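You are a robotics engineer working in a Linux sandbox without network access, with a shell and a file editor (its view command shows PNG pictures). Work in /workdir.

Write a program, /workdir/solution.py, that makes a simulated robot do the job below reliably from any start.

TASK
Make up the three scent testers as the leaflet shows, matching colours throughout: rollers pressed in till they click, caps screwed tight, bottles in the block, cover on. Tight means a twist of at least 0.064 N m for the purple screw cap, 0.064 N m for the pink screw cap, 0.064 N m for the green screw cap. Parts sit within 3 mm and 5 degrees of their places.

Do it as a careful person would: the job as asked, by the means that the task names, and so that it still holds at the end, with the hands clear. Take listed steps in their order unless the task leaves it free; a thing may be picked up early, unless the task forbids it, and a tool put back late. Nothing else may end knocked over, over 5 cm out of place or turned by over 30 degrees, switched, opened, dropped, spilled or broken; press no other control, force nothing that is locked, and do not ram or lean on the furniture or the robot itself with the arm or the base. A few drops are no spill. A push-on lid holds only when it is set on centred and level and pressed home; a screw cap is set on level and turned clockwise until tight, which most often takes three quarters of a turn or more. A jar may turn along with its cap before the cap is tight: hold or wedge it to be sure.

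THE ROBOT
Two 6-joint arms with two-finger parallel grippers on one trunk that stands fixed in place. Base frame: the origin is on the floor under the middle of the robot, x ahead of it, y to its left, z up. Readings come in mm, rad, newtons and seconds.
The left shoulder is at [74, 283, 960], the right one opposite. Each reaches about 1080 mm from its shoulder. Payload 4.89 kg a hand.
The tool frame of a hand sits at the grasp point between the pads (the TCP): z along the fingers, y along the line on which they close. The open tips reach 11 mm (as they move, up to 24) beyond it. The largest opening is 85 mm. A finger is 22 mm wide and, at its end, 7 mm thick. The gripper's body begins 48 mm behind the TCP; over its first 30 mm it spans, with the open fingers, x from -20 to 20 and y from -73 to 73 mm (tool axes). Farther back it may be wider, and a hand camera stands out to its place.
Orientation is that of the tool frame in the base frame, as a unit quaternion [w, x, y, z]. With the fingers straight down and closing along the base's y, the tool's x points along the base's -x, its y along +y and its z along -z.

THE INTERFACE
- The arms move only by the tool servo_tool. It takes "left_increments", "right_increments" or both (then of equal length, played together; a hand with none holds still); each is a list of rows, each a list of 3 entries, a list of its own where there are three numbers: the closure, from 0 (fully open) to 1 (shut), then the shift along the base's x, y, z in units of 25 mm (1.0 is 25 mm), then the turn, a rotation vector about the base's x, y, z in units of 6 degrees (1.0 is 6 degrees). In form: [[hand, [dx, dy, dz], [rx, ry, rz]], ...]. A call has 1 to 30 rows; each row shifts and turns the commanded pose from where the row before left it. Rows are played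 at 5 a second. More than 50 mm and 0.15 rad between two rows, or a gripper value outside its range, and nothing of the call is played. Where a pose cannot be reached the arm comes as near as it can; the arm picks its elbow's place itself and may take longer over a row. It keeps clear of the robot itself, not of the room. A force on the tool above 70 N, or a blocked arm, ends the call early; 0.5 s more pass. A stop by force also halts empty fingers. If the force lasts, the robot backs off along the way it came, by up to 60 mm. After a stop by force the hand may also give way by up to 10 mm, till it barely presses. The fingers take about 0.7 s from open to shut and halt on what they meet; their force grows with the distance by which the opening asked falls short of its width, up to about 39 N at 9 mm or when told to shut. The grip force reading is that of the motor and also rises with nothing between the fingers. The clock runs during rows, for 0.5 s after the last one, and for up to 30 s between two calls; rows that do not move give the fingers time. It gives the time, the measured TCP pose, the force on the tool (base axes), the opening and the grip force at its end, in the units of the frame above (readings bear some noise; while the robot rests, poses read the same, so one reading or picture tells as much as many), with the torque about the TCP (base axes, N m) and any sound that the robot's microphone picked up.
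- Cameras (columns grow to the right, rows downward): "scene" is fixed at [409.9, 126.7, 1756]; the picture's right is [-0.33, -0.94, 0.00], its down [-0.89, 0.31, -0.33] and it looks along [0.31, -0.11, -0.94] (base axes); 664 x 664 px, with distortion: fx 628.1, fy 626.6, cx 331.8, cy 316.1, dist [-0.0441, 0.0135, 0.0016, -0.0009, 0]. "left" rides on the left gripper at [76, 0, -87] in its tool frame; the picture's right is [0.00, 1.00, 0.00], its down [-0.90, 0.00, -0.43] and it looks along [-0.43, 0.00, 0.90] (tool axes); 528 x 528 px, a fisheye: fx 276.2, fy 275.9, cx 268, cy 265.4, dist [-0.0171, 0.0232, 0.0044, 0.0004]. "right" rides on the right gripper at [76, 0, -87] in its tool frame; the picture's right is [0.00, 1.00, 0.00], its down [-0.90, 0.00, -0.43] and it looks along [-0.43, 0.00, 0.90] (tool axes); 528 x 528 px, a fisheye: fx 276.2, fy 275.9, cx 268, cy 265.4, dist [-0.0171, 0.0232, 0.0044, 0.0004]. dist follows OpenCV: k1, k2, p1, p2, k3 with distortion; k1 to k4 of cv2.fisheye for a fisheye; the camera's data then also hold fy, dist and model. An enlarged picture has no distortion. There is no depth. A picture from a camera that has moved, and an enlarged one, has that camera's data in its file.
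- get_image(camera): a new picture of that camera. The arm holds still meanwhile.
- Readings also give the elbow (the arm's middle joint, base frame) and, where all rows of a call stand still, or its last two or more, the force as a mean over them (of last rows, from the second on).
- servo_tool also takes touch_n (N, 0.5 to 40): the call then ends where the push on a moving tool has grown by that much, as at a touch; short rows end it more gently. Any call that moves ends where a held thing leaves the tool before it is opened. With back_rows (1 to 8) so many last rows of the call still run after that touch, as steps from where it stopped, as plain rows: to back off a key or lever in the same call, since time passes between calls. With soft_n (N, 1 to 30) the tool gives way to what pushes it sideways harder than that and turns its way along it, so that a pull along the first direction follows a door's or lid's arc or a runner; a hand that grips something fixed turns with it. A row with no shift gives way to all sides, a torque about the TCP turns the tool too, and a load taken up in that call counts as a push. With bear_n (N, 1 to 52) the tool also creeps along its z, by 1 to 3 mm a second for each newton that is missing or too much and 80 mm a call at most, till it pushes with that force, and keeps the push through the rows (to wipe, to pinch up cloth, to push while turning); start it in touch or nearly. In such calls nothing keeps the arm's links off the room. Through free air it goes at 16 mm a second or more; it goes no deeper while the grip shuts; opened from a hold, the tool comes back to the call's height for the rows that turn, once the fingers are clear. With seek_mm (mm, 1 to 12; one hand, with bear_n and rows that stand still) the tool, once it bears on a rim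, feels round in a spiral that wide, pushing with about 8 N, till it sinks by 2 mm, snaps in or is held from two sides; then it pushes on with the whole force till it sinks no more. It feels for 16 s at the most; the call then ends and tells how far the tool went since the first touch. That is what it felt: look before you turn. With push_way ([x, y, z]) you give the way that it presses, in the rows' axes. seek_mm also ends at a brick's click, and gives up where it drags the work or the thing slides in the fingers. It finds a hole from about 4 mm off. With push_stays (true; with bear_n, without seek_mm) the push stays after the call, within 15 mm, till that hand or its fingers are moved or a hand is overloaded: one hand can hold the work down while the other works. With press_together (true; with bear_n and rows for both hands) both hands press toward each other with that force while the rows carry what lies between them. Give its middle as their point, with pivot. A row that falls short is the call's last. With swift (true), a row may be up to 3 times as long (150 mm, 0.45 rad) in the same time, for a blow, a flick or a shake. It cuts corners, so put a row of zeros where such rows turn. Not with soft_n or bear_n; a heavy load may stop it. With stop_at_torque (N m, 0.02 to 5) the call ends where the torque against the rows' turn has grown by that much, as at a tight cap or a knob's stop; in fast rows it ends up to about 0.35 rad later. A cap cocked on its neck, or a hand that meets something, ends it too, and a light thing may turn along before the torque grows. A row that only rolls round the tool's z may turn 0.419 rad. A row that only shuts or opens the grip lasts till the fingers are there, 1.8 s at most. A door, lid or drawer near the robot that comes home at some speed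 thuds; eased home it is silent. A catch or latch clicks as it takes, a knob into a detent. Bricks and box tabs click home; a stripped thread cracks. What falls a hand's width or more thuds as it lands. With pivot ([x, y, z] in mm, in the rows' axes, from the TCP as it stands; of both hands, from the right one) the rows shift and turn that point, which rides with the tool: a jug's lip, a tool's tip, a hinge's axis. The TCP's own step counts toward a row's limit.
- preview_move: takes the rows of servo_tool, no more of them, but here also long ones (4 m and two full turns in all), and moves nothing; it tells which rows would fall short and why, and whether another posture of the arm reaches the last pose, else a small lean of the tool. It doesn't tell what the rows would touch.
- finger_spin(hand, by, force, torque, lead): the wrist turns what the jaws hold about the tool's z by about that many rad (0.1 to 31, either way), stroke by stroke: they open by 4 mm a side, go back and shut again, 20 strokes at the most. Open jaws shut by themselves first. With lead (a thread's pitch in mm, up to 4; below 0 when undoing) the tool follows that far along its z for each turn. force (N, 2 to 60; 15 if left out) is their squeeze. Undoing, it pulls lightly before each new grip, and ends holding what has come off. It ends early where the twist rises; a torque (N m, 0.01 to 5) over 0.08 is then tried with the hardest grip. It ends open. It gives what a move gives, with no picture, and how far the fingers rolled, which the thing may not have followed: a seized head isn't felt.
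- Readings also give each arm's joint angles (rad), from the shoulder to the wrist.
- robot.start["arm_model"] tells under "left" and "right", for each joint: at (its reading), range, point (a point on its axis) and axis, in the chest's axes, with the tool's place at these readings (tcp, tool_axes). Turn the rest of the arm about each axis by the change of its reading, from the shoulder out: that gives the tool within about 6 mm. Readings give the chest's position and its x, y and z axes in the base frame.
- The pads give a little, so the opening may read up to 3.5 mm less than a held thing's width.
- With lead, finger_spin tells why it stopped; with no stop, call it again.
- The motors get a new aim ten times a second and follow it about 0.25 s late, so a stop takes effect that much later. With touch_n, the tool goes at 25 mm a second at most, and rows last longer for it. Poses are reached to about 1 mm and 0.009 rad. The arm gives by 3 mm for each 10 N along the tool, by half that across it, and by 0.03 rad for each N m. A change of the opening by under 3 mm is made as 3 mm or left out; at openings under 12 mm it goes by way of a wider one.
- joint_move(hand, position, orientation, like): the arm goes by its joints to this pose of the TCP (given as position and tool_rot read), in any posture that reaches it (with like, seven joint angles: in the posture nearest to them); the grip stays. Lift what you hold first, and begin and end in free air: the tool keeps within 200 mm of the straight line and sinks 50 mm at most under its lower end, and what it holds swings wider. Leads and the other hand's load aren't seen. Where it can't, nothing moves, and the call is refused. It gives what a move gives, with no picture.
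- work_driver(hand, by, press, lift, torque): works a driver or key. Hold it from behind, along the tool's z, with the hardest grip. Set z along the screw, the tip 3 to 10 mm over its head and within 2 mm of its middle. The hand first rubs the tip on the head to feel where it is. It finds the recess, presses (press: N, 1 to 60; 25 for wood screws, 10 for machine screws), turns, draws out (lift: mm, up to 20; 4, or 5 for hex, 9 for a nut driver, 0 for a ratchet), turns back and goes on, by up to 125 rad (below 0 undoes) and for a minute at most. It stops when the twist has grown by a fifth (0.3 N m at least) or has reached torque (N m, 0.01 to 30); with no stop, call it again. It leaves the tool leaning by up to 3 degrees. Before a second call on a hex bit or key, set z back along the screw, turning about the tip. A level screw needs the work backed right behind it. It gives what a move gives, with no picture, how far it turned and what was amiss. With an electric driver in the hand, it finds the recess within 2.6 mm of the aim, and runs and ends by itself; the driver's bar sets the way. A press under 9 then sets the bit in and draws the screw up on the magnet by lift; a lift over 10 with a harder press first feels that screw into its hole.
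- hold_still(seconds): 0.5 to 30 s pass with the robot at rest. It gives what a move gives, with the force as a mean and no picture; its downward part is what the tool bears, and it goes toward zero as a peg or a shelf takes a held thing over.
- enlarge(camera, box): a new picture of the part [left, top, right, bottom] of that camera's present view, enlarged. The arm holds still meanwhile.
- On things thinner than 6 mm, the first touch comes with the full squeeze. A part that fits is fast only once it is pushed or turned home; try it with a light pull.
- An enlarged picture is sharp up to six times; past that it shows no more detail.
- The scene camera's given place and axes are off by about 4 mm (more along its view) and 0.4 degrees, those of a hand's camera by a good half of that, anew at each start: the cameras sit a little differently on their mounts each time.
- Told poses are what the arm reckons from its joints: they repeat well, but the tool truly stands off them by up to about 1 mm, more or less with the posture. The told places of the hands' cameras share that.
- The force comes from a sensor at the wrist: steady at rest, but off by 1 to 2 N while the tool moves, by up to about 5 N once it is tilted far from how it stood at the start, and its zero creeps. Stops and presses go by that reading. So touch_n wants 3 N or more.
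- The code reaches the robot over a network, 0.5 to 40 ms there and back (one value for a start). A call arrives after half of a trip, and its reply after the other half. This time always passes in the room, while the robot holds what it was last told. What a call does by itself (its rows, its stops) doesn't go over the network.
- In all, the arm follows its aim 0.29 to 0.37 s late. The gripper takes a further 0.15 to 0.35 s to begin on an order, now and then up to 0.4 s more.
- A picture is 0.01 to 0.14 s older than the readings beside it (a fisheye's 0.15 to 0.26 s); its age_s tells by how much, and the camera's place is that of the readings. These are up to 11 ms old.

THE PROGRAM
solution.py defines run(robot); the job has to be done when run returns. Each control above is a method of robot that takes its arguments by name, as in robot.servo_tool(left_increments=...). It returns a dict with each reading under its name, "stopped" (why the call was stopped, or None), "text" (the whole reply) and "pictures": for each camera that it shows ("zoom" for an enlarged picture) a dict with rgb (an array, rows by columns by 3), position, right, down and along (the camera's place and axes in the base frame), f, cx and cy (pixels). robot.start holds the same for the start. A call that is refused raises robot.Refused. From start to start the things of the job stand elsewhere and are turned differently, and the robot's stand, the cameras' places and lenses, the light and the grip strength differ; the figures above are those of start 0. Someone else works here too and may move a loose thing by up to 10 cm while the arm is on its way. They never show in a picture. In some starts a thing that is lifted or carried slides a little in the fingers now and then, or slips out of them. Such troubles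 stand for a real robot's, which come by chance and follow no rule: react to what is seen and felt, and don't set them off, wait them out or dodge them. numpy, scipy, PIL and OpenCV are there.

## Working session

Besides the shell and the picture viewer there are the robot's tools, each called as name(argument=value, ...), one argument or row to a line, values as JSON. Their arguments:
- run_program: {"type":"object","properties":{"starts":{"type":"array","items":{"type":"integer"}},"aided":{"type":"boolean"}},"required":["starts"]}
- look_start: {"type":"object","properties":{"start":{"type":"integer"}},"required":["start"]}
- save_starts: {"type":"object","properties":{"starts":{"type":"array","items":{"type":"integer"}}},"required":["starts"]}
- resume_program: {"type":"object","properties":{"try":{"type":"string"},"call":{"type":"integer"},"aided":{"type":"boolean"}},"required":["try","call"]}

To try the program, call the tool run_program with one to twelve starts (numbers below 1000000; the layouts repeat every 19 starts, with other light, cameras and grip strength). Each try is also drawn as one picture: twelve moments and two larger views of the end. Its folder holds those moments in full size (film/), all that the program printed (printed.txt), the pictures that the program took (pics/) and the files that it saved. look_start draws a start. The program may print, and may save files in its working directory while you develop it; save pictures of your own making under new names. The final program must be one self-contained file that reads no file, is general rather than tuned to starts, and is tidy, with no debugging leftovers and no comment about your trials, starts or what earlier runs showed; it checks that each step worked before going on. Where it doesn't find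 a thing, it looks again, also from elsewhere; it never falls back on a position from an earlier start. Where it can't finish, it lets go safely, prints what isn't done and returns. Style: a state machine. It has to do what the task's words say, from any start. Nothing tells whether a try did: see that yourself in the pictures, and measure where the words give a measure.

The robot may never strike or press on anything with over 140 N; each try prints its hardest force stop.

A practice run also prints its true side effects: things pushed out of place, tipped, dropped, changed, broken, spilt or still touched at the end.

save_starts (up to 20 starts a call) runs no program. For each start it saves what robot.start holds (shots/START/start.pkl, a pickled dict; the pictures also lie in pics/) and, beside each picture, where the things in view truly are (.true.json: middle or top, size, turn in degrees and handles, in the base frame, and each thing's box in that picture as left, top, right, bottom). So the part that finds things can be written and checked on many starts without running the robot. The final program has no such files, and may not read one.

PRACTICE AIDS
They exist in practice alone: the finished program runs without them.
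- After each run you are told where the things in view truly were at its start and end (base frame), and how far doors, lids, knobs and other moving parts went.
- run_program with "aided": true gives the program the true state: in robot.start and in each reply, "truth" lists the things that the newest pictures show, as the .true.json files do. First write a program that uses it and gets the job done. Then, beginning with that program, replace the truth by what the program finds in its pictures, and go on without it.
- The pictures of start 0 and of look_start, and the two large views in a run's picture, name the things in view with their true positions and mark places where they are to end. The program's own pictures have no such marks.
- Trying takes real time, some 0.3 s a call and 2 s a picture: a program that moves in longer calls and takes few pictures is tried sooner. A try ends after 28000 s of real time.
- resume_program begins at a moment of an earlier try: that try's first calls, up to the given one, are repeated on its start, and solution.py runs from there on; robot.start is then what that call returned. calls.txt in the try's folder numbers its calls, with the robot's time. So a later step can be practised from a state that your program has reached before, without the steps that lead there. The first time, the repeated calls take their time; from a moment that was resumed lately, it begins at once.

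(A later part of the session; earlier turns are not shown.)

```bash
cd /workdir && cat src/c_vision.py
```

```text
# ---------------------------------------------------------------------------------------------- seeing

HOLLOW = 0.42   # log contrast from which the end of a cap counts as open


def ramp(*values):
    """+1 where all the values are well over zero, -1 where one is well under."""
    return np.clip(np.minimum.reduce(values), -1, 1).astype(np.float32)


class View:
    """An enlarged (distortion-free) picture, with the pose of its camera."""

    def __init__(self, picture, camera):
        self.rgb, self.f, self.camera = picture["rgb"], picture["f"], camera
        self.centre = np.array([picture["cx"], picture["cy"]])
        self.clear = np.ones(self.rgb.shape[:2], np.uint8)

    def project(self, points):
        v = self.camera.local(points)
        return self.centre + self.f * v[..., :2] / np.maximum(v[..., 2:], 1)

    def on_level(self, pixel, height):
        ray = self.camera.R @ np.append(pixel - self.centre, self.f)
        return self.camera.p + ray * (height - self.camera.p[2]) / min(ray[2], -1e-6)

    def shows(self, point):
        u, v = self.project(point).astype(int)
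        return 0 <= v < self.clear.shape[0] and 0 <= u < self.clear.shape[1] and bool(self.clear[v, u])

    def hide(self, points):
        """Disregard what lies behind the convex body with these corners."""
        outline = cv2.convexHull(self.project(points).astype(np.int32))
        cv2.fillConvexPoly(self.clear, outline, 0)
        cv2.polylines(self.clear, [outline], True, 0, 5)

    def flatten(self, image, frame, half, step):
        """The image as it would lie in the xy plane of a frame, out to half each way; rows follow y."""
        corners = np.array([[-1, -1], [1, -1], [1, 1], [-1, 1]], np.float32)
        pixels = self.project(frame.at(np.column_stack([corners * 40, np.zeros(4)]))).astype(np.float32)
        warp = cv2.getPerspectiveTransform((corners * 40 + half) / np.float32(step), pixels)
        return cv2.warpPerspective(image, warp, (int(2 * half / step),) * 2,
                                   flags=cv2.INTER_LINEAR | cv2.WARP_INVERSE_MAP, borderMode=cv2.BORDER_REPLICATE)

    @cached_property
    def tones(self):
        """Log ratios of red to green and of green to blue, and log brightness."""
        red, green, blue = cv2.split(np.log(cv2.GaussianBlur(self.rgb.astype(np.float32), (0, 0), 0.9) + 8))
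        return red - green - 0.02, green - blue - 0.04, (red + green + blue) / 3

    @cached_property
    def warmth(self):
        """Log saturation toward the bench's own hue, which the clear cover lowers."""
        a, b, _ = self.tones
        return np.log(np.maximum(a + 0.6 * b, 0) + 0.08)

    @cached_property
    def looks(self):
        """For each look, a map from -1 (surely not) to +1 (surely so)."""
        a, b, light = self.tones
        bench = (a > 0.08) & (b > 0.3 * a) & (b < 1.2 * a) & (light > 4)
        usual_warmth, usual_light = ((np.median(self.warmth[bench]), np.median(light[bench]))
                                     if bench.mean() > 0.03 else (-0.6, 4.9))
        green, violet, blue = (-a - 0.14) / 0.08, (0.2 * a - b - 0.07) / 0.06, (-b - 0.55 * a - 0.1) / 0.04
        plain = np.minimum(-green, -violet)
        maps = {"green": ramp(green, b / 0.05),
                "purple": ramp(violet, blue, (a + 0.02) / 0.05),
                "pink": ramp(violet, -blue, (a - 0.08) / 0.05),
                "wood": ramp((b - 1.25 * a - 0.04) / 0.05, (b - 0.16) / 0.05, plain, (a + 0.03) / 0.04),
                "pale": ramp((usual_warmth - 0.75 - self.warmth) / 0.25, plain, (light - usual_light + 1) / 0.2),
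                "glass": 0.5 * ramp(np.maximum((usual_light - 0.7 - light) / 0.2, (b - 0.42) / 0.08), plain),
                "bench": ramp((a - 0.06) / 0.04, (1.3 * a - b) / 0.04, plain)}
        return {look: value * self.clear for look, value in maps.items()}

    def blobs(self, colour, least):
        """Centres of the patches of a colour with at least that many pixels."""
        mask = cv2.morphologyEx(np.uint8(self.looks[colour] > 0.3), cv2.MORPH_OPEN, np.ones((3, 3), np.uint8))
        _, _, stats, centres = cv2.connectedComponentsWithStats(mask)
        return centres[1:][stats[1:, cv2.CC_STAT_AREA] >= least]

    def paint(self, pieces):
        """Lay convex pieces over the picture, the first on top; gives for each look [agreement, pixels]."""
        free, sums = self.clear.copy(), {}
        for look, points in pieces:
            pixels = self.project(points)
            left, top = np.maximum(pixels.min(0), 0).astype(int)
            right, bottom = np.minimum(pixels.max(0) + 2, free.shape[::-1]).astype(int)
            if right <= left or bottom <= top:
                continue
            window = free[top:bottom, left:right]
            mask = np.zeros_like(window)
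            cv2.fillConvexPoly(mask, cv2.convexHull(np.int32((pixels - (left, top)) * 16)), 1, shift=4)
            mask &= window
            window -= mask
            if look:
                count = cv2.countNonZero(mask)
                mean = cv2.mean(self.looks[look][top:bottom, left:right], mask)[0]
                sums[look] = sums.get(look, 0) + np.array([mean * count, count])
        return sums

    def in_order(self, pieces):
        """Pieces from near to far, with those that lie flat on a surface last."""
        return sorted(pieces, key=lambda piece: (np.ptp(piece[1][:, 2]) < 0.01,
                                                 np.linalg.norm(piece[1].mean(0) - self.camera.p)))

    def agreement(self, things, company=()):
        """For each look of the things, how well it is seen (-1 to 1), if their company leaves enough of it in sight."""
        pieces = [(look if part in things else None, points) for part in {*things, *company} for look, points in part.pieces()]
        pixel = np.linalg.norm(things[0].middle - self.camera.p) / self.f
        return {look: total / count for look, (total, count) in self.paint(self.in_order(pieces)).items()
                if count * pixel ** 2 > 25}

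    def fit(self, pieces, frame, steps, finest):
        """Vary the pieces in the axes of a frame, by steps that shrink, till they explain the picture best.

        Gives the six numbers of the change, and the agreement summed in square mm."""
        local = [(look, frame.local(points)) for look, points in self.in_order(pieces)]

        def judge(x):
            varied = frame.varied(x)
            return sum(total for total, _ in self.paint([(look, varied.at(points)) for look, points in local]).values())

        x, scale = np.zeros(6), 1.0
        best = judge(x)
        while scale >= finest:
            before = best
            for axis, sign in itertools.product(np.flatnonzero(steps), (1, -1)):
                for _ in range(3):
                    trial = x + np.eye(6)[axis] * sign * scale * steps[axis]
                    score = judge(trial)
                    if score <= best:
                        break
                    x, best = trial, score
            if best - before < 0.002 * abs(best) + 1:
                scale /= 2
        return x, best * (self.camera.local(frame.p)[2] / self.f) ** 2


def fit_edges(model, spread, reaches):
    """Find the six numbers x that lay straight edges on rising slopes of the pictures.

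    model(x) lists (image, pixels on the edges, pixels further along them, pixels beside them on the high side).
    Gives x and the share of the points that have a slope right under them."""
    x = np.zeros(6)
    for reach in reaches:
        found, offsets = [], np.arange(-reach, reach + 0.1, 0.5)
        for image, on, further, beside in model(x):
            normal = (further - on)[:, ::-1] * [1, -1]
            normal *= (np.sign(np.sum((beside - on) * normal, 1)) / np.linalg.norm(normal, axis=1))[:, None]
            track = np.float32(on[:, None] + offsets[:, None] * normal[:, None])
            profile = cv2.remap(image, track, None, cv2.INTER_LINEAR, borderMode=cv2.BORDER_REPLICATE)
            slope = cv2.GaussianBlur(np.gradient(profile, axis=1), (13, 5), 2, sigmaY=1)
            weight = np.maximum(slope - 0.7 * slope.max(1, keepdims=True), 0)
            weight *= abs(offsets - offsets[slope.argmax(1), None]) < 4
            seen = weight.sum(1) > 0
            found.append((on + (weight @ offsets / (weight.sum(1) + 1e-9))[:, None] * normal, normal, seen))

        def misses(x):
            return np.concatenate([np.sum((part[1] - edge) * normal, 1)[seen]
                                   for part, (edge, normal, seen) in zip(model(x), found)])

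        x = least_squares(lambda x: np.append(misses(x) * 5 / reach, x / spread), x, loss="soft_l1", x_scale=spread).x
    return x, np.sum(abs(misses(x)) < 2) / sum(len(seen) for _, _, seen in found)


def edge_points(*edges):
    """Points on straight edges (from, to, outward, count), further along them, and beside them."""
    on = np.concatenate([np.linspace(a, b, n) for a, b, _, n in edges])
    along = np.concatenate([[unit(np.subtract(b, a))] * n for a, b, _, n in edges])
    return np.array([on, on + along, on + np.concatenate([[out] * n for _, _, out, n in edges])])


def camera_mount(pictures):
    """The camera's true pose on the hand, from pictures of the open finger on the -y and on the +y side."""
    outline = edge_points(((9.5, 44, 9.85), (9.5, 47.8, 9.85), (0, 0, 1), 8),
                          ((-6, 42.66, 11), (6, 42.66, 11), (0, -1, 0), 14),
                          ((-11, 42.71, 4), (-11, 42.71, -22), (0, -1, 0), 24),
                          ((11, 49.27, 6.5), (11, 49.27, 3), (0, 1, 0), 6))
    reds = [np.float32(picture["rgb"][..., 0]) for picture in pictures]

    def model(x):
        return [(red, *View(picture, CAMERA.varied(x)).project(outline * [1, side, 1]))
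                for red, picture, side in zip(reds, pictures, (-1, 1))]

    x, share = fit_edges(model, np.array([3, 3, 3, 0.005, 0.005, 0.005]), (60, 25, 10, 5))
    return CAMERA.varied(x), share


def find_rectangle(view, image, kind, near, half, allowed):
    """Search round a place for the top face of a box that is lower in the image than its surroundings.

    Gives the box's pose and the contrast along its outline, from 0 to 1."""
    length, width, height = SHAPES[kind].size
    step, best = 2.0, (0.0, None)
    grid = np.stack(np.meshgrid(*[np.arange(int(2 * half / step)) * step - half] * 2, 0), -1)[:, :, 0]
    for yaw in np.arange(0, 180, 3) * DEG:
        frame = upright(near, yaw, BENCH + height)
        flat, score = view.flatten(image, frame, half, step), 0
        for axis, across, run in ((0, width, (int(length / step) | 1, 1)), (1, length, (1, int(width / step) | 1))):
            rise = cv2.blur(np.clip((np.roll(flat, -2, axis) - np.roll(flat, 2, axis)) / 0.3, -1, 1), run)
            shift = int(across / 2 / step)
            score = score + (np.roll(rise, -shift, axis) - np.roll(rise, shift, axis)) * (0.3, 0.2)[axis]
        score *= allowed(frame.at(grid))
        peak = np.unravel_index(score.argmax(), score.shape)
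        if score[peak] > best[0]:
            best = score[peak], upright(frame.at(grid[peak]), yaw)
    return best[1], best[0]


def trace_cover(view, pose, spread):
    """The cover's pose refined from the outline of its top, and the share of that outline found."""
    x, y, z = np.array(SHAPES["cover"].size) / (2, 2, 1)
    end = np.sign(pose.local(view.camera.p)[0])
    outline = edge_points(*[((-x + 3, s * y, z), (x - 3, s * y, z), (0, s, 0), 40) for s in (-1, 1)],
                          ((end * x, -y + 3, z), (end * x, y - 3, z), (end, 0, 0), 30))
    outline = outline[:, [view.shows(point) for point in pose.at(outline[0])]]
    if outline.shape[1] < 20:
        return pose, 0.0
    scale = view.f / np.linalg.norm(pose.at([0, 0, z]) - view.camera.p)
    change, share = fit_edges(lambda v: [(view.warmth, *view.project(pose.varied(v).at(outline)))],
                              np.maximum(spread, 1e-5), [max(mm * scale, 4) for mm in (7, 3, 1.2)])
    return pose.varied(change), share


def block_outline(block, eye):
    """The edges at which the block's bright top ends, as seen from a place in its frame; see edge_points."""
    edges = []
    for axis, sign in itertools.product((0, 1), (-1, 1)):
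        out, along = sign * np.eye(3)[axis], np.eye(3)[1 - axis]
        half, run = np.array(block.shape.size)[[axis, 1 - axis]] / 2 - LEDGE
        slant = (eye @ out - half) / (eye[2] - BLOCK_TOP)
        ledge_seen = -LEDGE / (BLOCK_TOP - COVER_SEAT) < slant < 0.1
        middle = (half + LEDGE) * out + COVER_SEAT * UP if ledge_seen else half * out + BLOCK_TOP * UP
        edges.append((middle - (run - 2) * along, middle + (run - 2) * along, -out, int(run * 1.3)))
    taken = [bottle.colour for bottle in block.riders]
    for colour, x in zip(COLOURS, (-HOLE_PITCH, 0, HOLE_PITCH)):
        for angle in np.arange(0, 360, 10) * DEG if colour not in taken else ():
            rim = [x, 0, BLOCK_TOP] + HOLE_RADIUS * heading(angle)
            edges.append((rim, rim + heading(angle + np.pi / 2), heading(angle), 1))
    return edge_points(*edges)


def trace_block(view, block):
    """Put the block exactly in place, if its edges are found within a few mm of where it is thought to be."""
    pose, green = block.pose, np.float32(view.rgb[..., 1])
    for _, points in pieces_of(block)[len(COLOURS):]:
        view.hide(points)
    outline = block_outline(block, pose.local(view.camera.p))
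    outline = outline[:, [view.shows(point) for point in pose.at(outline[0])]]
    if outline.shape[1] < 60:
        return False
    light, shifts = np.log(cv2.GaussianBlur(green, (0, 0), 1) + 8), box(*[np.arange(-8, 8.1, 0.8)] * 2, (0,))
    inner, outer = outline[2], 2 * outline[0] - outline[2]

    def best_shift(yaw):
        turned = upright(pose.p, bearing(pose.R[:, 0]) + yaw)
        high, low = (cv2.remap(light, np.float32(view.project(turned.at(side) + shifts[:, None])), None, cv2.INTER_LINEAR,
                               borderMode=cv2.BORDER_REPLICATE) for side in (inner, outer))
        contrast = np.clip((high - low) / 0.3, -1, 1).mean(1)
        return contrast.max(), turned.moved(shifts[contrast.argmax()])

    rough = max(map(best_shift, np.arange(-6, 6.1, 0.75) * DEG), key=lambda found: found[0])[1]
    scale = view.f / np.linalg.norm(rough.p - view.camera.p)
    change, share = fit_edges(lambda x: [(green, *view.project(rough.varied(x).at(outline)))],
                              np.array([3, 3, 0.25, 0.0005, 0.0005, 0.05]), [max(mm * scale, 3) for mm in (2, 1.2)])
    if share > 0.6:
        block.put(rough.varied(change))
    trace_block.share = share, outline.shape[1], change
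    return share > 0.6


def pieces_of(thing):
    return [piece for part in thing.group() for piece in part.pieces()]


def settle(view, thing, finest=0.03):
    """Slide and turn a thing on the bench till it fits the picture; gives the agreement in square mm."""
    frame = upright(thing.middle, bearing(thing.pose.R[:, 2 if thing.lying else 0]), thing.middle[2])
    yaw_step = 0.03 if thing.kind == "block" else 0.2 * thing.lying
    change, area = view.fit(pieces_of(thing), frame, (3, 3, 0, 0, 0, yaw_step), finest)
    thing.put(frame.varied(change) @ frame.inverse() @ thing.pose)
    return area


def is_seen(view, thing):
    """Whether the picture bears out a round part where it is thought to be."""
    shares, least = view.agreement(thing.group()), 0.25 if thing.kind == "bottle" else 0.5
    return shares.get(thing.colour, -1) > least and shares.get("pale", 1) > 0 and shares.get("glass", 1) > 0


def best_fit(view, guesses, reach):
    """Of guesses (thing, pose), put that thing in place which, moved by less than a reach, is seen best; or give None."""
    best = 0, None, None
    for thing, pose in guesses:
        with in_thought([thing]):
            thing.put(pose)
            start, area = thing.middle, settle(view, thing, 0.12)
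            if area > best[0] and np.linalg.norm(thing.middle - start) < reach and is_seen(view, thing):
                best = area, thing, thing.pose
    _, thing, pose = best
    if thing:
        thing.put(pose)
        settle(view, thing)
    return thing


def identify(view, things, place, tumbled):
    """Put that one of some round parts in place which explains the picture near a place, and give it; or None.

    Bottles are taken to stand and other parts to lie, unless they may have tumbled."""
    def rough(thing, pose):
        with in_thought([thing]):
            thing.put(pose)
            return view.fit(pieces_of(thing), pose, np.zeros(6), 2)[1]

    return best_fit(view, [(thing, pose) for thing in things for poses in resting_poses(thing.kind, place)[:1 + tumbled]
                           for pose in sorted(poses, key=lambda pose: rough(thing, pose))[-2:]], 16)


def block_guesses(view):
    """Poses of the block that suit a purple and a green patch, as its marks or as the parts in its outer holes."""
    for (height, aside), purple, green in itertools.product(((BLOCK_TOP, -STRIP_Y), (40, 0), (75, 0)),
                                                            view.blobs("purple", 10), view.blobs("green", 10)):
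        ends = np.array([view.on_level(pixel, BENCH + height) for pixel in (purple, green)])
        if abs(np.linalg.norm(ends[1] - ends[0]) - 2 * HOLE_PITCH) < 12:
            yield upright(ends.mean(0), bearing(ends[1] - ends[0])) @ Pose([0, aside, 0])


def end_contrast(view, cap):
    """Which end of a cap faces the camera (0 foot, 1 top) and how much darker than its rim its middle is; or None."""
    sight, axis = unit(view.camera.p - cap.middle), cap.pose.R[:, 2]
    if abs(sight @ axis) < 0.33:
        return None
    end = int(sight @ axis > 0)
    across = unit(np.cross(axis, sight + [0.01, 0, 0]))
    offsets = box(np.linspace(-10.5, 10.5, 43), (-2, 0, 2), (0,))[:, :2] @ [across, np.cross(axis, across)]
    pixels = np.float32(view.project(cap.pose.at(UP * end * cap.shape.size[2]) + offsets))
    light = cv2.remap(view.tones[2], pixels[None], None, cv2.INTER_LINEAR).reshape(43, 3).mean(1)
    return end, min(light[:4].max(), light[-4:].max()) - np.median(light[8:-8])


def turn_over(cap):
    """Swap the two ends of a cap."""
    middle = Pose(cap.middle, cap.pose.R @ turn([np.pi, 0, 0]))
    cap.put(middle.backed(cap.shape.size[2] / 2))


def orient_cap(view, cap):
    """Turn a cap end for end if the picture shows its opening at the top end, or none at the foot."""
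    facing = end_contrast(view, cap)
    if facing and facing[0] == (facing[1] > HOLLOW):
        turn_over(cap)


def slide_in_hand(view, hand, thing):
    """How far a held round part lies off its place across the line of sight (mm), and how far it tilts (rad)."""
    centre = thing.pose.at(UP * (thing.grip.low + 6))
    sight = unit(centre - view.camera.p)
    frame = Pose(centre, np.column_stack([np.cross(hand.R[:, 1], sight), hand.R[:, 1], sight]))
    change, _ = view.fit(pieces_of(thing), frame, (1.5, 0.5, 0, 0, 0.06, 0), 0.06)
    return change[0], change[4]


def find_limits(views):
    """The x of the bench's near edge and the pose of the leaflet's foot, a long pale edge; or None."""
    step, half = 3.0, 600
    places = np.arange(int(2 * half / step)) * step - half

    def mosaic(images, frame):
        weights = [view.flatten(np.float32(np.pad(view.clear[1:-1, 1:-1], 1)), frame, half, step) for view in views]
        total = sum(view.flatten(image, frame, half, step) * w for view, image, w in zip(views, images, weights))
        return np.where(sum(weights) > 0.5, total, np.nan) / (sum(weights) + 1e-6)

    frame = upright((850, 0))
    bench = np.nan_to_num(mosaic([view.looks["bench"] for view in views], frame))[abs(places) < 350]
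    edge = frame.p[0] + places[np.cumsum(np.median(bench, 0))[places < 100].argmin()]
    lines = []
    for yaw in np.arange(-12, 13) * DEG:
        frame = upright((edge + 300, 0), yaw)
        flat = mosaic([view.warmth for view in views], frame)
        fall = np.clip(np.nan_to_num(np.roll(flat, 2, 1) - np.roll(flat, -2, 1)) / 0.8, -1, 1)
        line = cv2.blur(fall, (1, int(LEAFLET_WIDTH / step))) * (abs(places) < 180)
        merit = line - 0.002 * places - 0.002 * np.maximum(abs(places) - 150, 0)[:, None] - (line < 0.5)
        row, column = np.unravel_index(merit.argmax(), line.shape)
        lines.append((merit[row, column], line[row, column], upright(frame.at([places[column], places[row], 0]), yaw)))
    _, contrast, foot = max(lines, key=lambda line: line[0])
    return (edge, foot) if contrast >= 0.5 else None
```

```bash
cd /workdir && cat src/d_arm.py src/e_planning.py
```

```text
# ---------------------------------------------------------------------------------------------- moving

STILL = (np.zeros(3), np.zeros(3))
STRIDE, STRIDE_ANGLE = 42.0, 0.14   # the most that one row shifts and turns


class Arm:
    """One arm with its hand and camera."""

    def __init__(self, robot, name):
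        self.robot, self.name, self.side = robot, name, SIDES[name]
        self.home = Pose([480, 450 * self.side, 1050], tool(np.pi))
        self.mount, self.riders = CAMERA, []
        self.closure, self.steady, self.sounds = 0.0, True, []
        self.note(robot.start)

    @property
    def load(self):
        return self.riders[0] if self.riders else None

    def note(self, reply):
        axes = Rotation.from_quat(np.roll(reply[f"{self.name}_tool_rot"], -1)).as_matrix()
        self.pose = Pose(reply[f"{self.name}_position"], axes)
        self.width = reply[f"{self.name}_grip_width"]
        self.force = np.array(reply[f"{self.name}_force"])
        self.twist = reply[f"{self.name}_ft_torque"][2]
        if reply.get("heard"):
            self.sounds.append(str(reply["heard"]))

    def balls(self):
        hand = self.pose.at(np.vstack([box(*np.linspace(*limits, 3).T) for limits in hand_boxes(int(self.width))]))
        return np.vstack([link_balls(posture(self.side, self.pose).joints), np.insert(hand, 3, 6, axis=1)])

    def held(self):
        """The balls of what the hand holds, in tool axes."""
        balls = np.vstack([np.zeros((0, 4)), *(part.balls() for load in self.riders for part in load.group())])
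        return np.column_stack([self.pose.local(balls[:, :3]), balls[:, 3]])

    def play(self, steps, **options):
        """Run steps (shift, turn); gives why they were stopped, or None. A load that got away is trouble."""
        rows = [[self.closure, (shift / 25).tolist(), (angle / (6 * DEG)).tolist()] for shift, angle in steps]
        self.steady = len(steps) > 1 and steps[-1] is steps[-2] is STILL
        for first in range(0, len(rows), 30):
            reply = self.robot.servo_tool(**{f"{self.name}_increments": rows[first:first + 30]}, **options)
            self.note(reply)
            load = self.load
            if load and self.width < load.grip.width / 2:
                load.put(None)
                raise Trouble(f"the {load} slipped out of the fingers")
            if reply["stopped"]:
                self.steady = False
                return reply["stopped"]
        return None

    def steps(self, poses, stride=STRIDE):
        steps = []
        for before, after in zip([self.pose, *poses], poses):
            shift, angle = after.p - before.p, turn_between(before.R, after.R)
            count = int(max(np.linalg.norm(shift) / stride, np.linalg.norm(angle) / STRIDE_ANGLE)) + 1
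            steps += [(shift / count, angle / count)] * count
        return steps

    def follow(self, poses):
        """Pass through poses in free air and come to rest."""
        stopped = self.play(self.steps(poses) + [STILL, STILL])
        miss = np.linalg.norm(poses[-1].p - self.pose.p) + 100 * np.linalg.norm(turn_between(self.pose.R, poses[-1].R))
        if stopped or miss > 25:
            raise Trouble(f"the {self.name} arm did not get through: {stopped or 'it fell short'}")

    def feel(self, goal, stride=3.0, touch=4.0):
        """Go straight to a pose unless something is touched; tells whether it was."""
        return bool(self.play(self.steps([goal], stride), touch_n=touch))

    def approach(self, goal):
        """Like feel, but slowing down and making up for its errors toward the end."""
        way = unit(goal.p - self.pose.p)
        for short, stride in ((10.4, 5.5), (5.2, 3.2), (0, 3.2)):
            if (goal.p - self.pose.p) @ way > short + 2 and self.feel(goal.moved(-short * way), stride):
                return True
        return False

    def bear(self, force, **options):
        """Push straight down."""
        return self.play([STILL] * 6, bear_n=force, **options)

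    def open_to(self, width):
        self.closure = 1 - width / OPEN
        self.play([STILL])

    def picture(self, window):
        if not self.steady:
            self.play([STILL, STILL])
        return self.robot.enlarge(camera=self.name, box=[int(edge) for edge in window])["pictures"]["zoom"]

    def view(self, window):
        """An enlarged picture of a window of the camera's view, in which the hand itself is disregarded."""
        picture = self.picture(window)
        axes = Rotation.from_matrix(np.column_stack([picture[key] for key in ("right", "down", "along")])).as_matrix()
        hand = Pose(self.pose.p, axes @ CAMERA.R.T)
        view = View(picture, hand @ self.mount)
        for corners in hand_corners(round(self.width))[:9]:
            view.hide(hand.at(corners))
        return view

    def look(self, point, radius):
        """A view of what lies within a radius of a point."""
        x, y, z = (self.pose @ self.mount).local(point)
        half = np.clip(FISHEYE_F * np.arctan(radius / np.linalg.norm([x, y, z])), 44, 170)
        centre = FISHEYE_CENTRE + FISHEYE_F * np.arctan2(np.hypot(x, y), z) * unit([x, y])
        centre = np.clip(centre, half, FISHEYE_SIZE - half)
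        return self.view([*(centre - half), *(centre + half)])


# ---------------------------------------------------------------------------------------------- planning

HOVER = 45.0   # how far before a grip the hand stops to look
LIFT = 32.0    # how far it rises straight up from a grip or a release
STROKE_STEP, TWIST = 7.5 * DEG, 90 * DEG   # a screwing stroke's step, and the length of a tightening stroke

Seat = namedtuple("Seat", "base offset depth")   # where a part goes, and how far it sinks to get there
Plan = namedtuple("Plan", "score arm thing lean spin seat")


def seat_pose(seat):
    return seat.base.pose @ seat.offset if seat.base else seat.offset


def spun(pose, spin):
    return pose @ Pose(R=turn(spin * UP))


def spins(kind, pose, lean):
    """The turns about a part's own axis that leave it as it is and that suit a grip with this lean."""
    if kind in ("block", "cover", "rack"):
        return [0, np.pi]
    if abs(pose.R[2, 2]) < 0.5:
        return [np.pi * (lean < 0)]
    return np.arange(0, 360, 8) * DEG


@lru_cache(maxsize=None)
def grip_pose(kind, grip, lean):
    """The tool's pose in a part's frame. At a strong lean the fingers end just short of the bench under a lying part."""
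    axes, reach = tool(0, lean * DEG), tip_reach(grip.width)
    tips, past = box((-11, 11), (0,), (reach,)), 11.0
    for _ in range(3):
        pose = Pose((past - reach) * axes[:, 2], axes)
        pose = pose.moved(UP * (grip.low - pose.at(tips)[:, 2].min()))
        if abs(lean) > 40:
            lying = spun(lying_pose(kind, (0, 0), 0), np.pi * (lean < 0)) @ pose
            past = min(past + (lying.at(tips)[:, 2].min() - BENCH - 0.7) / -lying.R[2, 2], 11)
    return pose


class Clearance:
    """The room that an arm has among the bench, the things on it but some, and further balls."""

    def __init__(self, world, arm, apart=(), *further):
        self.side, self.edge = arm.side, world.edge
        apart = [*apart, *(arm.load.group() if arm.load else ())]
        self.balls = np.vstack([world.backdrop, *further,
                                *(thing.balls() for thing in world.things if thing.pose and thing not in apart)])

    def over_bench(self, points):
        return np.hypot(np.maximum(self.edge - points[:, 0], 0), np.maximum(points[:, 2] - BENCH, 0))

    def between(self, balls):
        return (cdist(balls[:, :3], self.balls[:, :3]) - balls[:, 3:] - self.balls[:, 3]).min()

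    def gap(self, pose, width, load=None):
        """The least distance of arm, hand and load (balls in tool axes) from anything; -inf if out of reach."""
        arm = posture(self.side, pose)
        if arm.slack < -2.5 or abs(arm.roll) > ROLL_LIMIT or arm.flat > 0.985:
            return -np.inf
        rounds = link_balls(arm.joints)
        if load is not None:
            rounds = np.vstack([rounds, np.column_stack([pose.at(load[:, :3]), load[:, 3]])])
        boxes, corners = hand_boxes(int(width)), hand_corners(int(width))
        near = self.balls[np.linalg.norm(self.balls[:, :3] - pose.backed(55).p, axis=1) < 160]
        local = pose.local(near[:, :3])[:, None]
        outside = np.maximum(np.maximum(boxes[:, 0] - local, local - boxes[:, 1]), 0)
        return min(self.between(rounds), (self.over_bench(rounds) - rounds[:, 3]).min(),
                   (np.linalg.norm(outside, axis=2) - near[:, 3:]).min(initial=99),
                   self.over_bench(pose.at(corners[4:].reshape(-1, 3))).min() - 4)

    def score(self, poses, width):
        """How good a series of tool poses is: by the room round them, the reach to spare and the wrist's ease."""
        least = 10.0
        for pose in poses:
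            least = min(least, self.gap(pose, width))
            if least < 1:
                return -np.inf
        arms = [posture(self.side, pose) for pose in poses]
        slack, roll = min(arm.slack for arm in arms), max(abs(arm.roll) for arm in arms)
        return -np.inf if slack < 0 or roll > ROLL_LIMIT - 0.05 else least + min(slack, 30) / 10 - 0.3 * roll ** 2


class World:
    """What is known of the bench and the things on it."""

    def __init__(self):
        self.edge, self.leaflet, self.backdrop = 400.0, None, np.array([[2000, 0, 0, 0]])
        self.block, self.cover, self.rack = Thing("block"), Thing("cover"), Thing("rack")
        self.bottles, self.rollers, self.caps = ({colour: Thing(kind, colour) for colour in COLOURS}
                                                 for kind in ("bottle", "roller", "cap"))
        self.things = [self.block, self.cover, self.rack,
                       *self.bottles.values(), *self.rollers.values(), *self.caps.values()]

    def set_limits(self, edge, leaflet):
        """Take the leaflet's face, and a wall before the clutter behind it, as things to keep away from."""
        across, up = np.meshgrid(np.linspace(-0.5, 0.5, 18) * LEAFLET_WIDTH, np.linspace(0, 1, 14))
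        face = np.column_stack([4 + 89 * up.ravel(), across.ravel(), 239 * up.ravel(), np.full(up.size, 14)])
        wall = np.insert(box((190,), np.arange(-800, 801, 50), np.arange(20, 221, 50)), 3, 40, axis=1)
        self.edge, self.leaflet, self.backdrop = edge, leaflet, np.vstack([face, wall])
        self.backdrop[:, :3] = leaflet.at(self.backdrop[:, :3])

    def in_bounds(self, points):
        """Whether points lie over the part of the bench that is worked on."""
        local = self.leaflet.local(points)
        return (points[..., 0] > self.edge - 5) & (local[..., 0] < np.where(abs(local[..., 1]) < 230, 0, 110))

    def seat(self, thing):
        if thing.kind == "bottle":
            return Seat(self.block, Pose([(COLOURS.index(thing.colour) - 1) * HOLE_PITCH, 0, HOLE_FLOOR]), SUNK["bottle"])
        if thing.kind == "cover":
            return Seat(self.block, Pose(UP * COVER_SEAT), 70.0)
        return Seat(self.bottles[thing.colour], Pose(UP * CAP_REST), 7.0 if thing.kind == "roller" else 22.5)

    @contextmanager
    def assembled(self, apart=None, only=None):
        """In thought, seat all bottles, rollers and caps but one; or only one."""
        with in_thought(self.things):
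            for thing in self.things:
                if thing.colour and thing.base is None and thing is not apart and only in (None, thing):
                    thing.put(seat_pose(self.seat(thing)), self.seat(thing).base)
            yield

    def is_free(self, thing, pose, margin):
        """Whether a loose thing would have room at a pose."""
        others = np.vstack([self.backdrop, *(other.balls() for other in self.things
                                             if other.pose and other not in thing.group())])
        balls = np.column_stack([pose.at(thing.shape.bulk[:, :3]), thing.shape.bulk[:, 3]])
        return (balls[:, 0].min() > self.edge + 20 and self.in_bounds(balls[:, :3]).all()
                and (cdist(balls[:, :3], others[:, :3]) - balls[:, 3:] - others[:, 3]).min() > margin)

    def best_pick(self, arm, thing, lean):
        """Score and spin of the best way for an arm to take a thing at a lean."""
        room = Clearance(self, arm, [thing] if thing is self.block else thing.group())
        grip = grip_pose(thing.kind, thing.grip, lean)

        def score(spin):
            pose = spun(thing.pose, spin) @ grip
            return room.score([pose, pose.backed(HOVER), pose.backed(HOVER / 3), pose.moved(LIFT * UP)], thing.grip.opening)

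        return max((score(spin), spin) for spin in spins(thing.kind, thing.pose, lean))

    def best_placing(self, arm, thing, lean, seat):
        """Score and spin of the best way for an arm to put a thing, held at a lean, on a seat."""
        target = [] if seat.base in (None, self.block) else seat.base.group()
        room, grip = Clearance(self, arm, thing.group() + target), grip_pose(thing.kind, thing.grip, lean)

        def score(spin):
            pose = spun(seat_pose(seat), spin) @ grip
            return room.score([pose, pose.moved(UP * max(seat.depth + 12, LIFT))], thing.grip.width + 8)

        return max((score(spin), spin) for spin in spins(thing.kind, seat_pose(seat), lean))

    def picks(self, arms, thing, makeshift=False):
        """The ways to take a thing as it is now, as plans without a seat."""
        leans = thing.grip.lying + thing.grip.makeshift * makeshift if thing.lying else thing.grip.standing
        ways = [(arm, lean, *self.best_pick(arm, thing, lean), rank)
                for arm in arms for rank, lean in enumerate(leans)]
        return [Plan(score - 1.5 * rank, arm, thing, lean, spin, None)
                for arm, lean, score, spin, rank in ways if score > -np.inf]

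    def plans(self, picks, seat, placing):
        """Those picks that can be completed on a seat; placing(arm, lean) gives the score of that."""
        plans = [pick._replace(score=pick.score + placing(pick.arm, pick.lean), seat=seat) for pick in picks]
        return [plan for plan in plans if plan.score > -np.inf]

    def placer(self, thing, seat):
        return lru_cache(maxsize=None)(lambda arm, lean: self.best_placing(arm, thing, lean, seat)[0])

    def direct_plans(self, arms, thing):
        seat = self.seat(thing)
        return self.plans(self.picks(arms, thing), seat, self.placer(thing, seat))

    def rests(self, thing):
        """Free poses in which a thing could wait on the bench, those handy to the block first."""
        handy = np.array([self.edge + 110, self.block.pose.p[1] / 2 if self.block.pose else 0, 0])
        spots = box(np.arange(self.edge + 50, self.leaflet.p[0] - 40, 35), np.arange(-385, 386, 35), (0,))
        for spot in sorted(spots, key=lambda spot: np.linalg.norm(spot - handy)):
            if thing.colour is None:
                poses = [upright(spot, yaw) for yaw in np.arange(0, 180, 45) * DEG]
            else:
                poses = resting_poses(thing.kind, spot)[0]
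            if self.is_free(thing, upright(spot), 28):
                yield from (pose for pose in poses if self.is_free(thing, pose, 18))

    def relay_plans(self, arms, thing):
        """Plans that set a thing down where it can then be taken straight to its seat."""
        picks, seat = self.picks(arms, thing, makeshift=True), self.seat(thing)
        with self.assembled(thing, only=seat.base):
            placing, found = self.placer(thing, seat), []
            placings = [placing(arm, lean) for arm in arms for lean in thing.grip.lying + thing.grip.standing]
        if not picks or max(placings) == -np.inf:
            return []
        for pose in itertools.islice(self.rests(thing), 240):
            rest = Seat(None, pose, 0)
            first = self.plans(picks, rest, self.placer(thing, rest))
            with self.assembled(thing):
                thing.put(pose)
                second = first and self.plans(self.picks(arms, thing), seat, placing)
            if second:
                found += [plan._replace(score=plan.score + max(then.score for then in second)) for plan in first]
            if len({id(plan.seat) for plan in found}) > 8:
                break
        return found

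    def stroke(self, arm, bottle, cap_height):
        """The longest clockwise series of tool poses in which an arm can turn a bottle's cap from above."""
        room, grip = Clearance(self, arm, bottle.group()), GRIPS["tester"]
        place = bottle.pose.at(grip_pose("bottle", grip, 0).p + UP * (cap_height - CAP_HOME))
        poses = [Pose(place, tool(azimuth)) for azimuth in np.arange(0, 2 * np.pi - 0.01, STROKE_STEP)]
        poses.sort(key=lambda pose: posture(arm.side, pose).roll)
        best, first = [], None
        for index, pose in enumerate(poses):
            if room.gap(pose, grip.width) < 1:
                first = None
            elif room.score([pose, pose.backed(HOVER)], grip.opening) > -np.inf:
                first = index if first is None else first
                best = max(best, poses[first:index + 1], key=len)
        return best

    def station(self, arm, helper, bottle):
        """Where an arm can twist a tester's cap while the helper holds the body: the helper's pose and the twist's ends."""
        rooms = [Clearance(self, each, bottle.group()) for each in (arm, helper)]
        top, side = grip_pose("bottle", GRIPS["tester"], 0), grip_pose("bottle", GRIPS["body"], GRIPS["body"].standing[0])
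        spots = box(np.arange(self.edge + 70, self.leaflet.p[0] - 60, 40), np.arange(-200, 201, 40), (785, 815, 850, 885))
        for spot in sorted(spots, key=lambda spot: np.linalg.norm((spot - bottle.pose.p)[:2]) + 3 * spot[2]):
            if rooms[0].between(bottle.shape.bulk + [*spot, 0]) < 18:
                continue
            for azimuth in np.arange(90, 151, 15) * DEG * -helper.side:
                foot = upright(spot, azimuth, spot[2])
                hold, ends = foot @ side, [spun(foot, spin) @ top for spin in (TWIST / 2, -TWIST / 2)]
                if (rooms[1].score([hold, hold.backed(35), hold.backed(70)], GRIPS["body"].opening) > 10
                        and rooms[0].score([*ends, foot @ top], GRIPS["tester"].opening) > 10):
                    return hold, ends
        return None

    def pressing(self, arms, thing):
        """The arm and the tool axes that suit best to press on the top of a seated part with shut fingers."""
        place = thing.pose.at(UP * (thing.shape.size[2] + tip_reach(0)))
        rooms = {arm: Clearance(self, arm, [thing]) for arm in arms}
        options = [(arm, Pose(place, tool(azimuth))) for arm in arms for azimuth in np.arange(0, 360, 20) * DEG]
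        arm, pose = max(options, key=lambda way: rooms[way[0]].score([way[1].moved(12 * UP)], 0))
        return arm, pose.R

    def vantage(self, arm, goal):
        """A tool pose over a goal at the block and turned as it is, from which the camera sees the block well."""
        room, held = Clearance(self, arm), arm.held()
        lowest = goal.at(np.vstack([held[:, :3] - held[:, 3:] * goal.R[2], [0, 0, tip_reach(arm.width)]]))[:, 2].min()
        rise = max(part.corners()[:, 2].max() for part in self.block.group()) + 14 - lowest
        marks = self.block.pose.at(box((-56, -42, -14, 14, 42, 56), (STRIP_Y, 0, 12), (BLOCK_TOP + 5,)))
        frame = upright(goal.p, bearing(goal.R[:, 1]), goal.p[2] + max(rise, 0))
        shifts = box(np.arange(-90, 91, 30), np.arange(-120, 121, 30), (0, 30, 70))
        options = [(Pose(frame.at(shift), goal.R), np.linalg.norm(shift) / 400) for shift in shifts]
        options.sort(key=lambda option: option[1] - in_sight(option[0], arm.width, marks).mean())
        return next((pose for pose, _ in options if room.gap(pose, arm.width, held) > 12), Pose(frame.p, goal.R))

    def rehearse(self, arms, least=-np.inf):
        """The loose parts in the order in which they go in best, and the score of the hardest of these steps."""
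        def ease(thing):
            leans = thing.grip.standing if thing.kind in ("bottle", "cover") else thing.grip.lying
            return max(self.best_placing(arm, thing, lean, self.seat(thing))[0] - rank
                       for arm in arms for rank, lean in enumerate(leans))

        stages = [[thing for thing in parts if thing.base is None]
                  for parts in (self.bottles.values(), self.rollers.values(), self.caps.values(), [self.cover])]
        places = {thing: thing.pose for stage in stages for thing in stage}
        order, worst = [], np.inf
        with self.assembled():
            if not all(any(len(self.stroke(arm, bottle, CAP_REST)) * STROKE_STEP > np.pi for arm in arms)
                       for bottle in self.bottles.values()):
                worst = -np.inf
            for stage in reversed(stages):
                while stage and worst >= least:
                    scores = [ease(thing) for thing in stage]
                    order.insert(0, stage.pop(np.argmax(scores)))
                    order[0].put(places[order[0]])
                    worst = min(worst, max(scores))
        return order, worst

    def boxed_in(self, arms, thing):
        """Whether a loose part will be out of the hands' reach once the testers stand in the block."""
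        with self.assembled(thing):
            return not self.picks(arms, thing, makeshift=True)

    def shift_plans(self, arms, thing, works):
        """Plans that move a thing as little as it takes for works() to hold."""
        picks = self.picks(arms, thing, makeshift=True)
        distances = (18, 30) if thing is self.rack else (20, 32, 43, 75, 110)
        yaws = (0, 14, -14, 26, -26) if thing is self.block else (0,)
        for far, yaw, way in itertools.product(distances, yaws, (180, 135, 225, 90, 270, 45, 315, 0)) if picks else ():
            rest = Seat(None, Pose(thing.pose.p + far * heading(way * DEG), turn(yaw * DEG * UP) @ thing.pose.R), 0)
            plans = self.is_free(thing, rest.offset, 10) and self.plans(picks, rest, self.placer(thing, rest))
            with in_thought([thing]):
                thing.put(rest.offset)
                if plans and works():
                    return plans
        return []

    def room_plans(self, arms, thing):
        """Plans that shift a neighbour which keeps the hands from taking a thing."""
        for other in self.things:
            if other is not thing and other.base is None and other.pose and np.linalg.norm(other.middle - thing.middle) < 190:
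                with in_thought([other]):
                    other.put(None)
                    helps = self.picks(arms, thing, makeshift=True)
                plans = helps and self.shift_plans(arms, other, lambda: self.picks(arms, thing, makeshift=True))
                if plans:
                    return plans
        return []

    def route(self, arm, goal, *further):
        """Tool poses that lead clear of everything from where an arm is to a goal: up, across and down."""
        room, held = Clearance(self, arm, (), *further), arm.held()
        start, end = coordinates(arm.side, arm.pose), coordinates(arm.side, goal)
        snug = [min(room.gap(pose, arm.width, held) - 1.5, 3) for pose in (arm.pose, goal)]
        for back, height in itertools.product((0, 50, 110, 220), (0, 810, 835, 860, 885, 915, 950, 1000, 1060)):
            up, over = start.copy(), end.copy()
            up[2], over[2] = max(start[2], height), max(end[2], height)
            via = (up + over) / 2 - [back, 0, 0, 0, 0, 0]
            if abs(start[5] - end[5]) > 0.6:
                flatter, steeper = sorted((start, end), key=lambda numbers: abs(numbers[5]))
                via[3:] = steeper[3], 0, flatter[5]
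            poses, corners = [], [start, up, via, over, end]
            for a, b, margin in zip(corners, corners[1:], (snug[0], 12, 12, snug[1])):
                count = int(np.ceil(max(np.linalg.norm(b[:3] - a[:3]) / 38, np.linalg.norm(b[3:] - a[3:]) / 0.135)))
                leg = [within_reach(arm.side, numbers) for numbers in np.linspace(a, b, 2 * count + 1)[1:]]
                if any(room.gap(pose, arm.width, held) < margin for pose in leg):
                    break
                poses += leg[1::2] + leg[-1:] * (b is not via or back > 0)
            else:
                return poses or [goal]
        raise Trouble(f"the {arm.name} arm finds no way")
```

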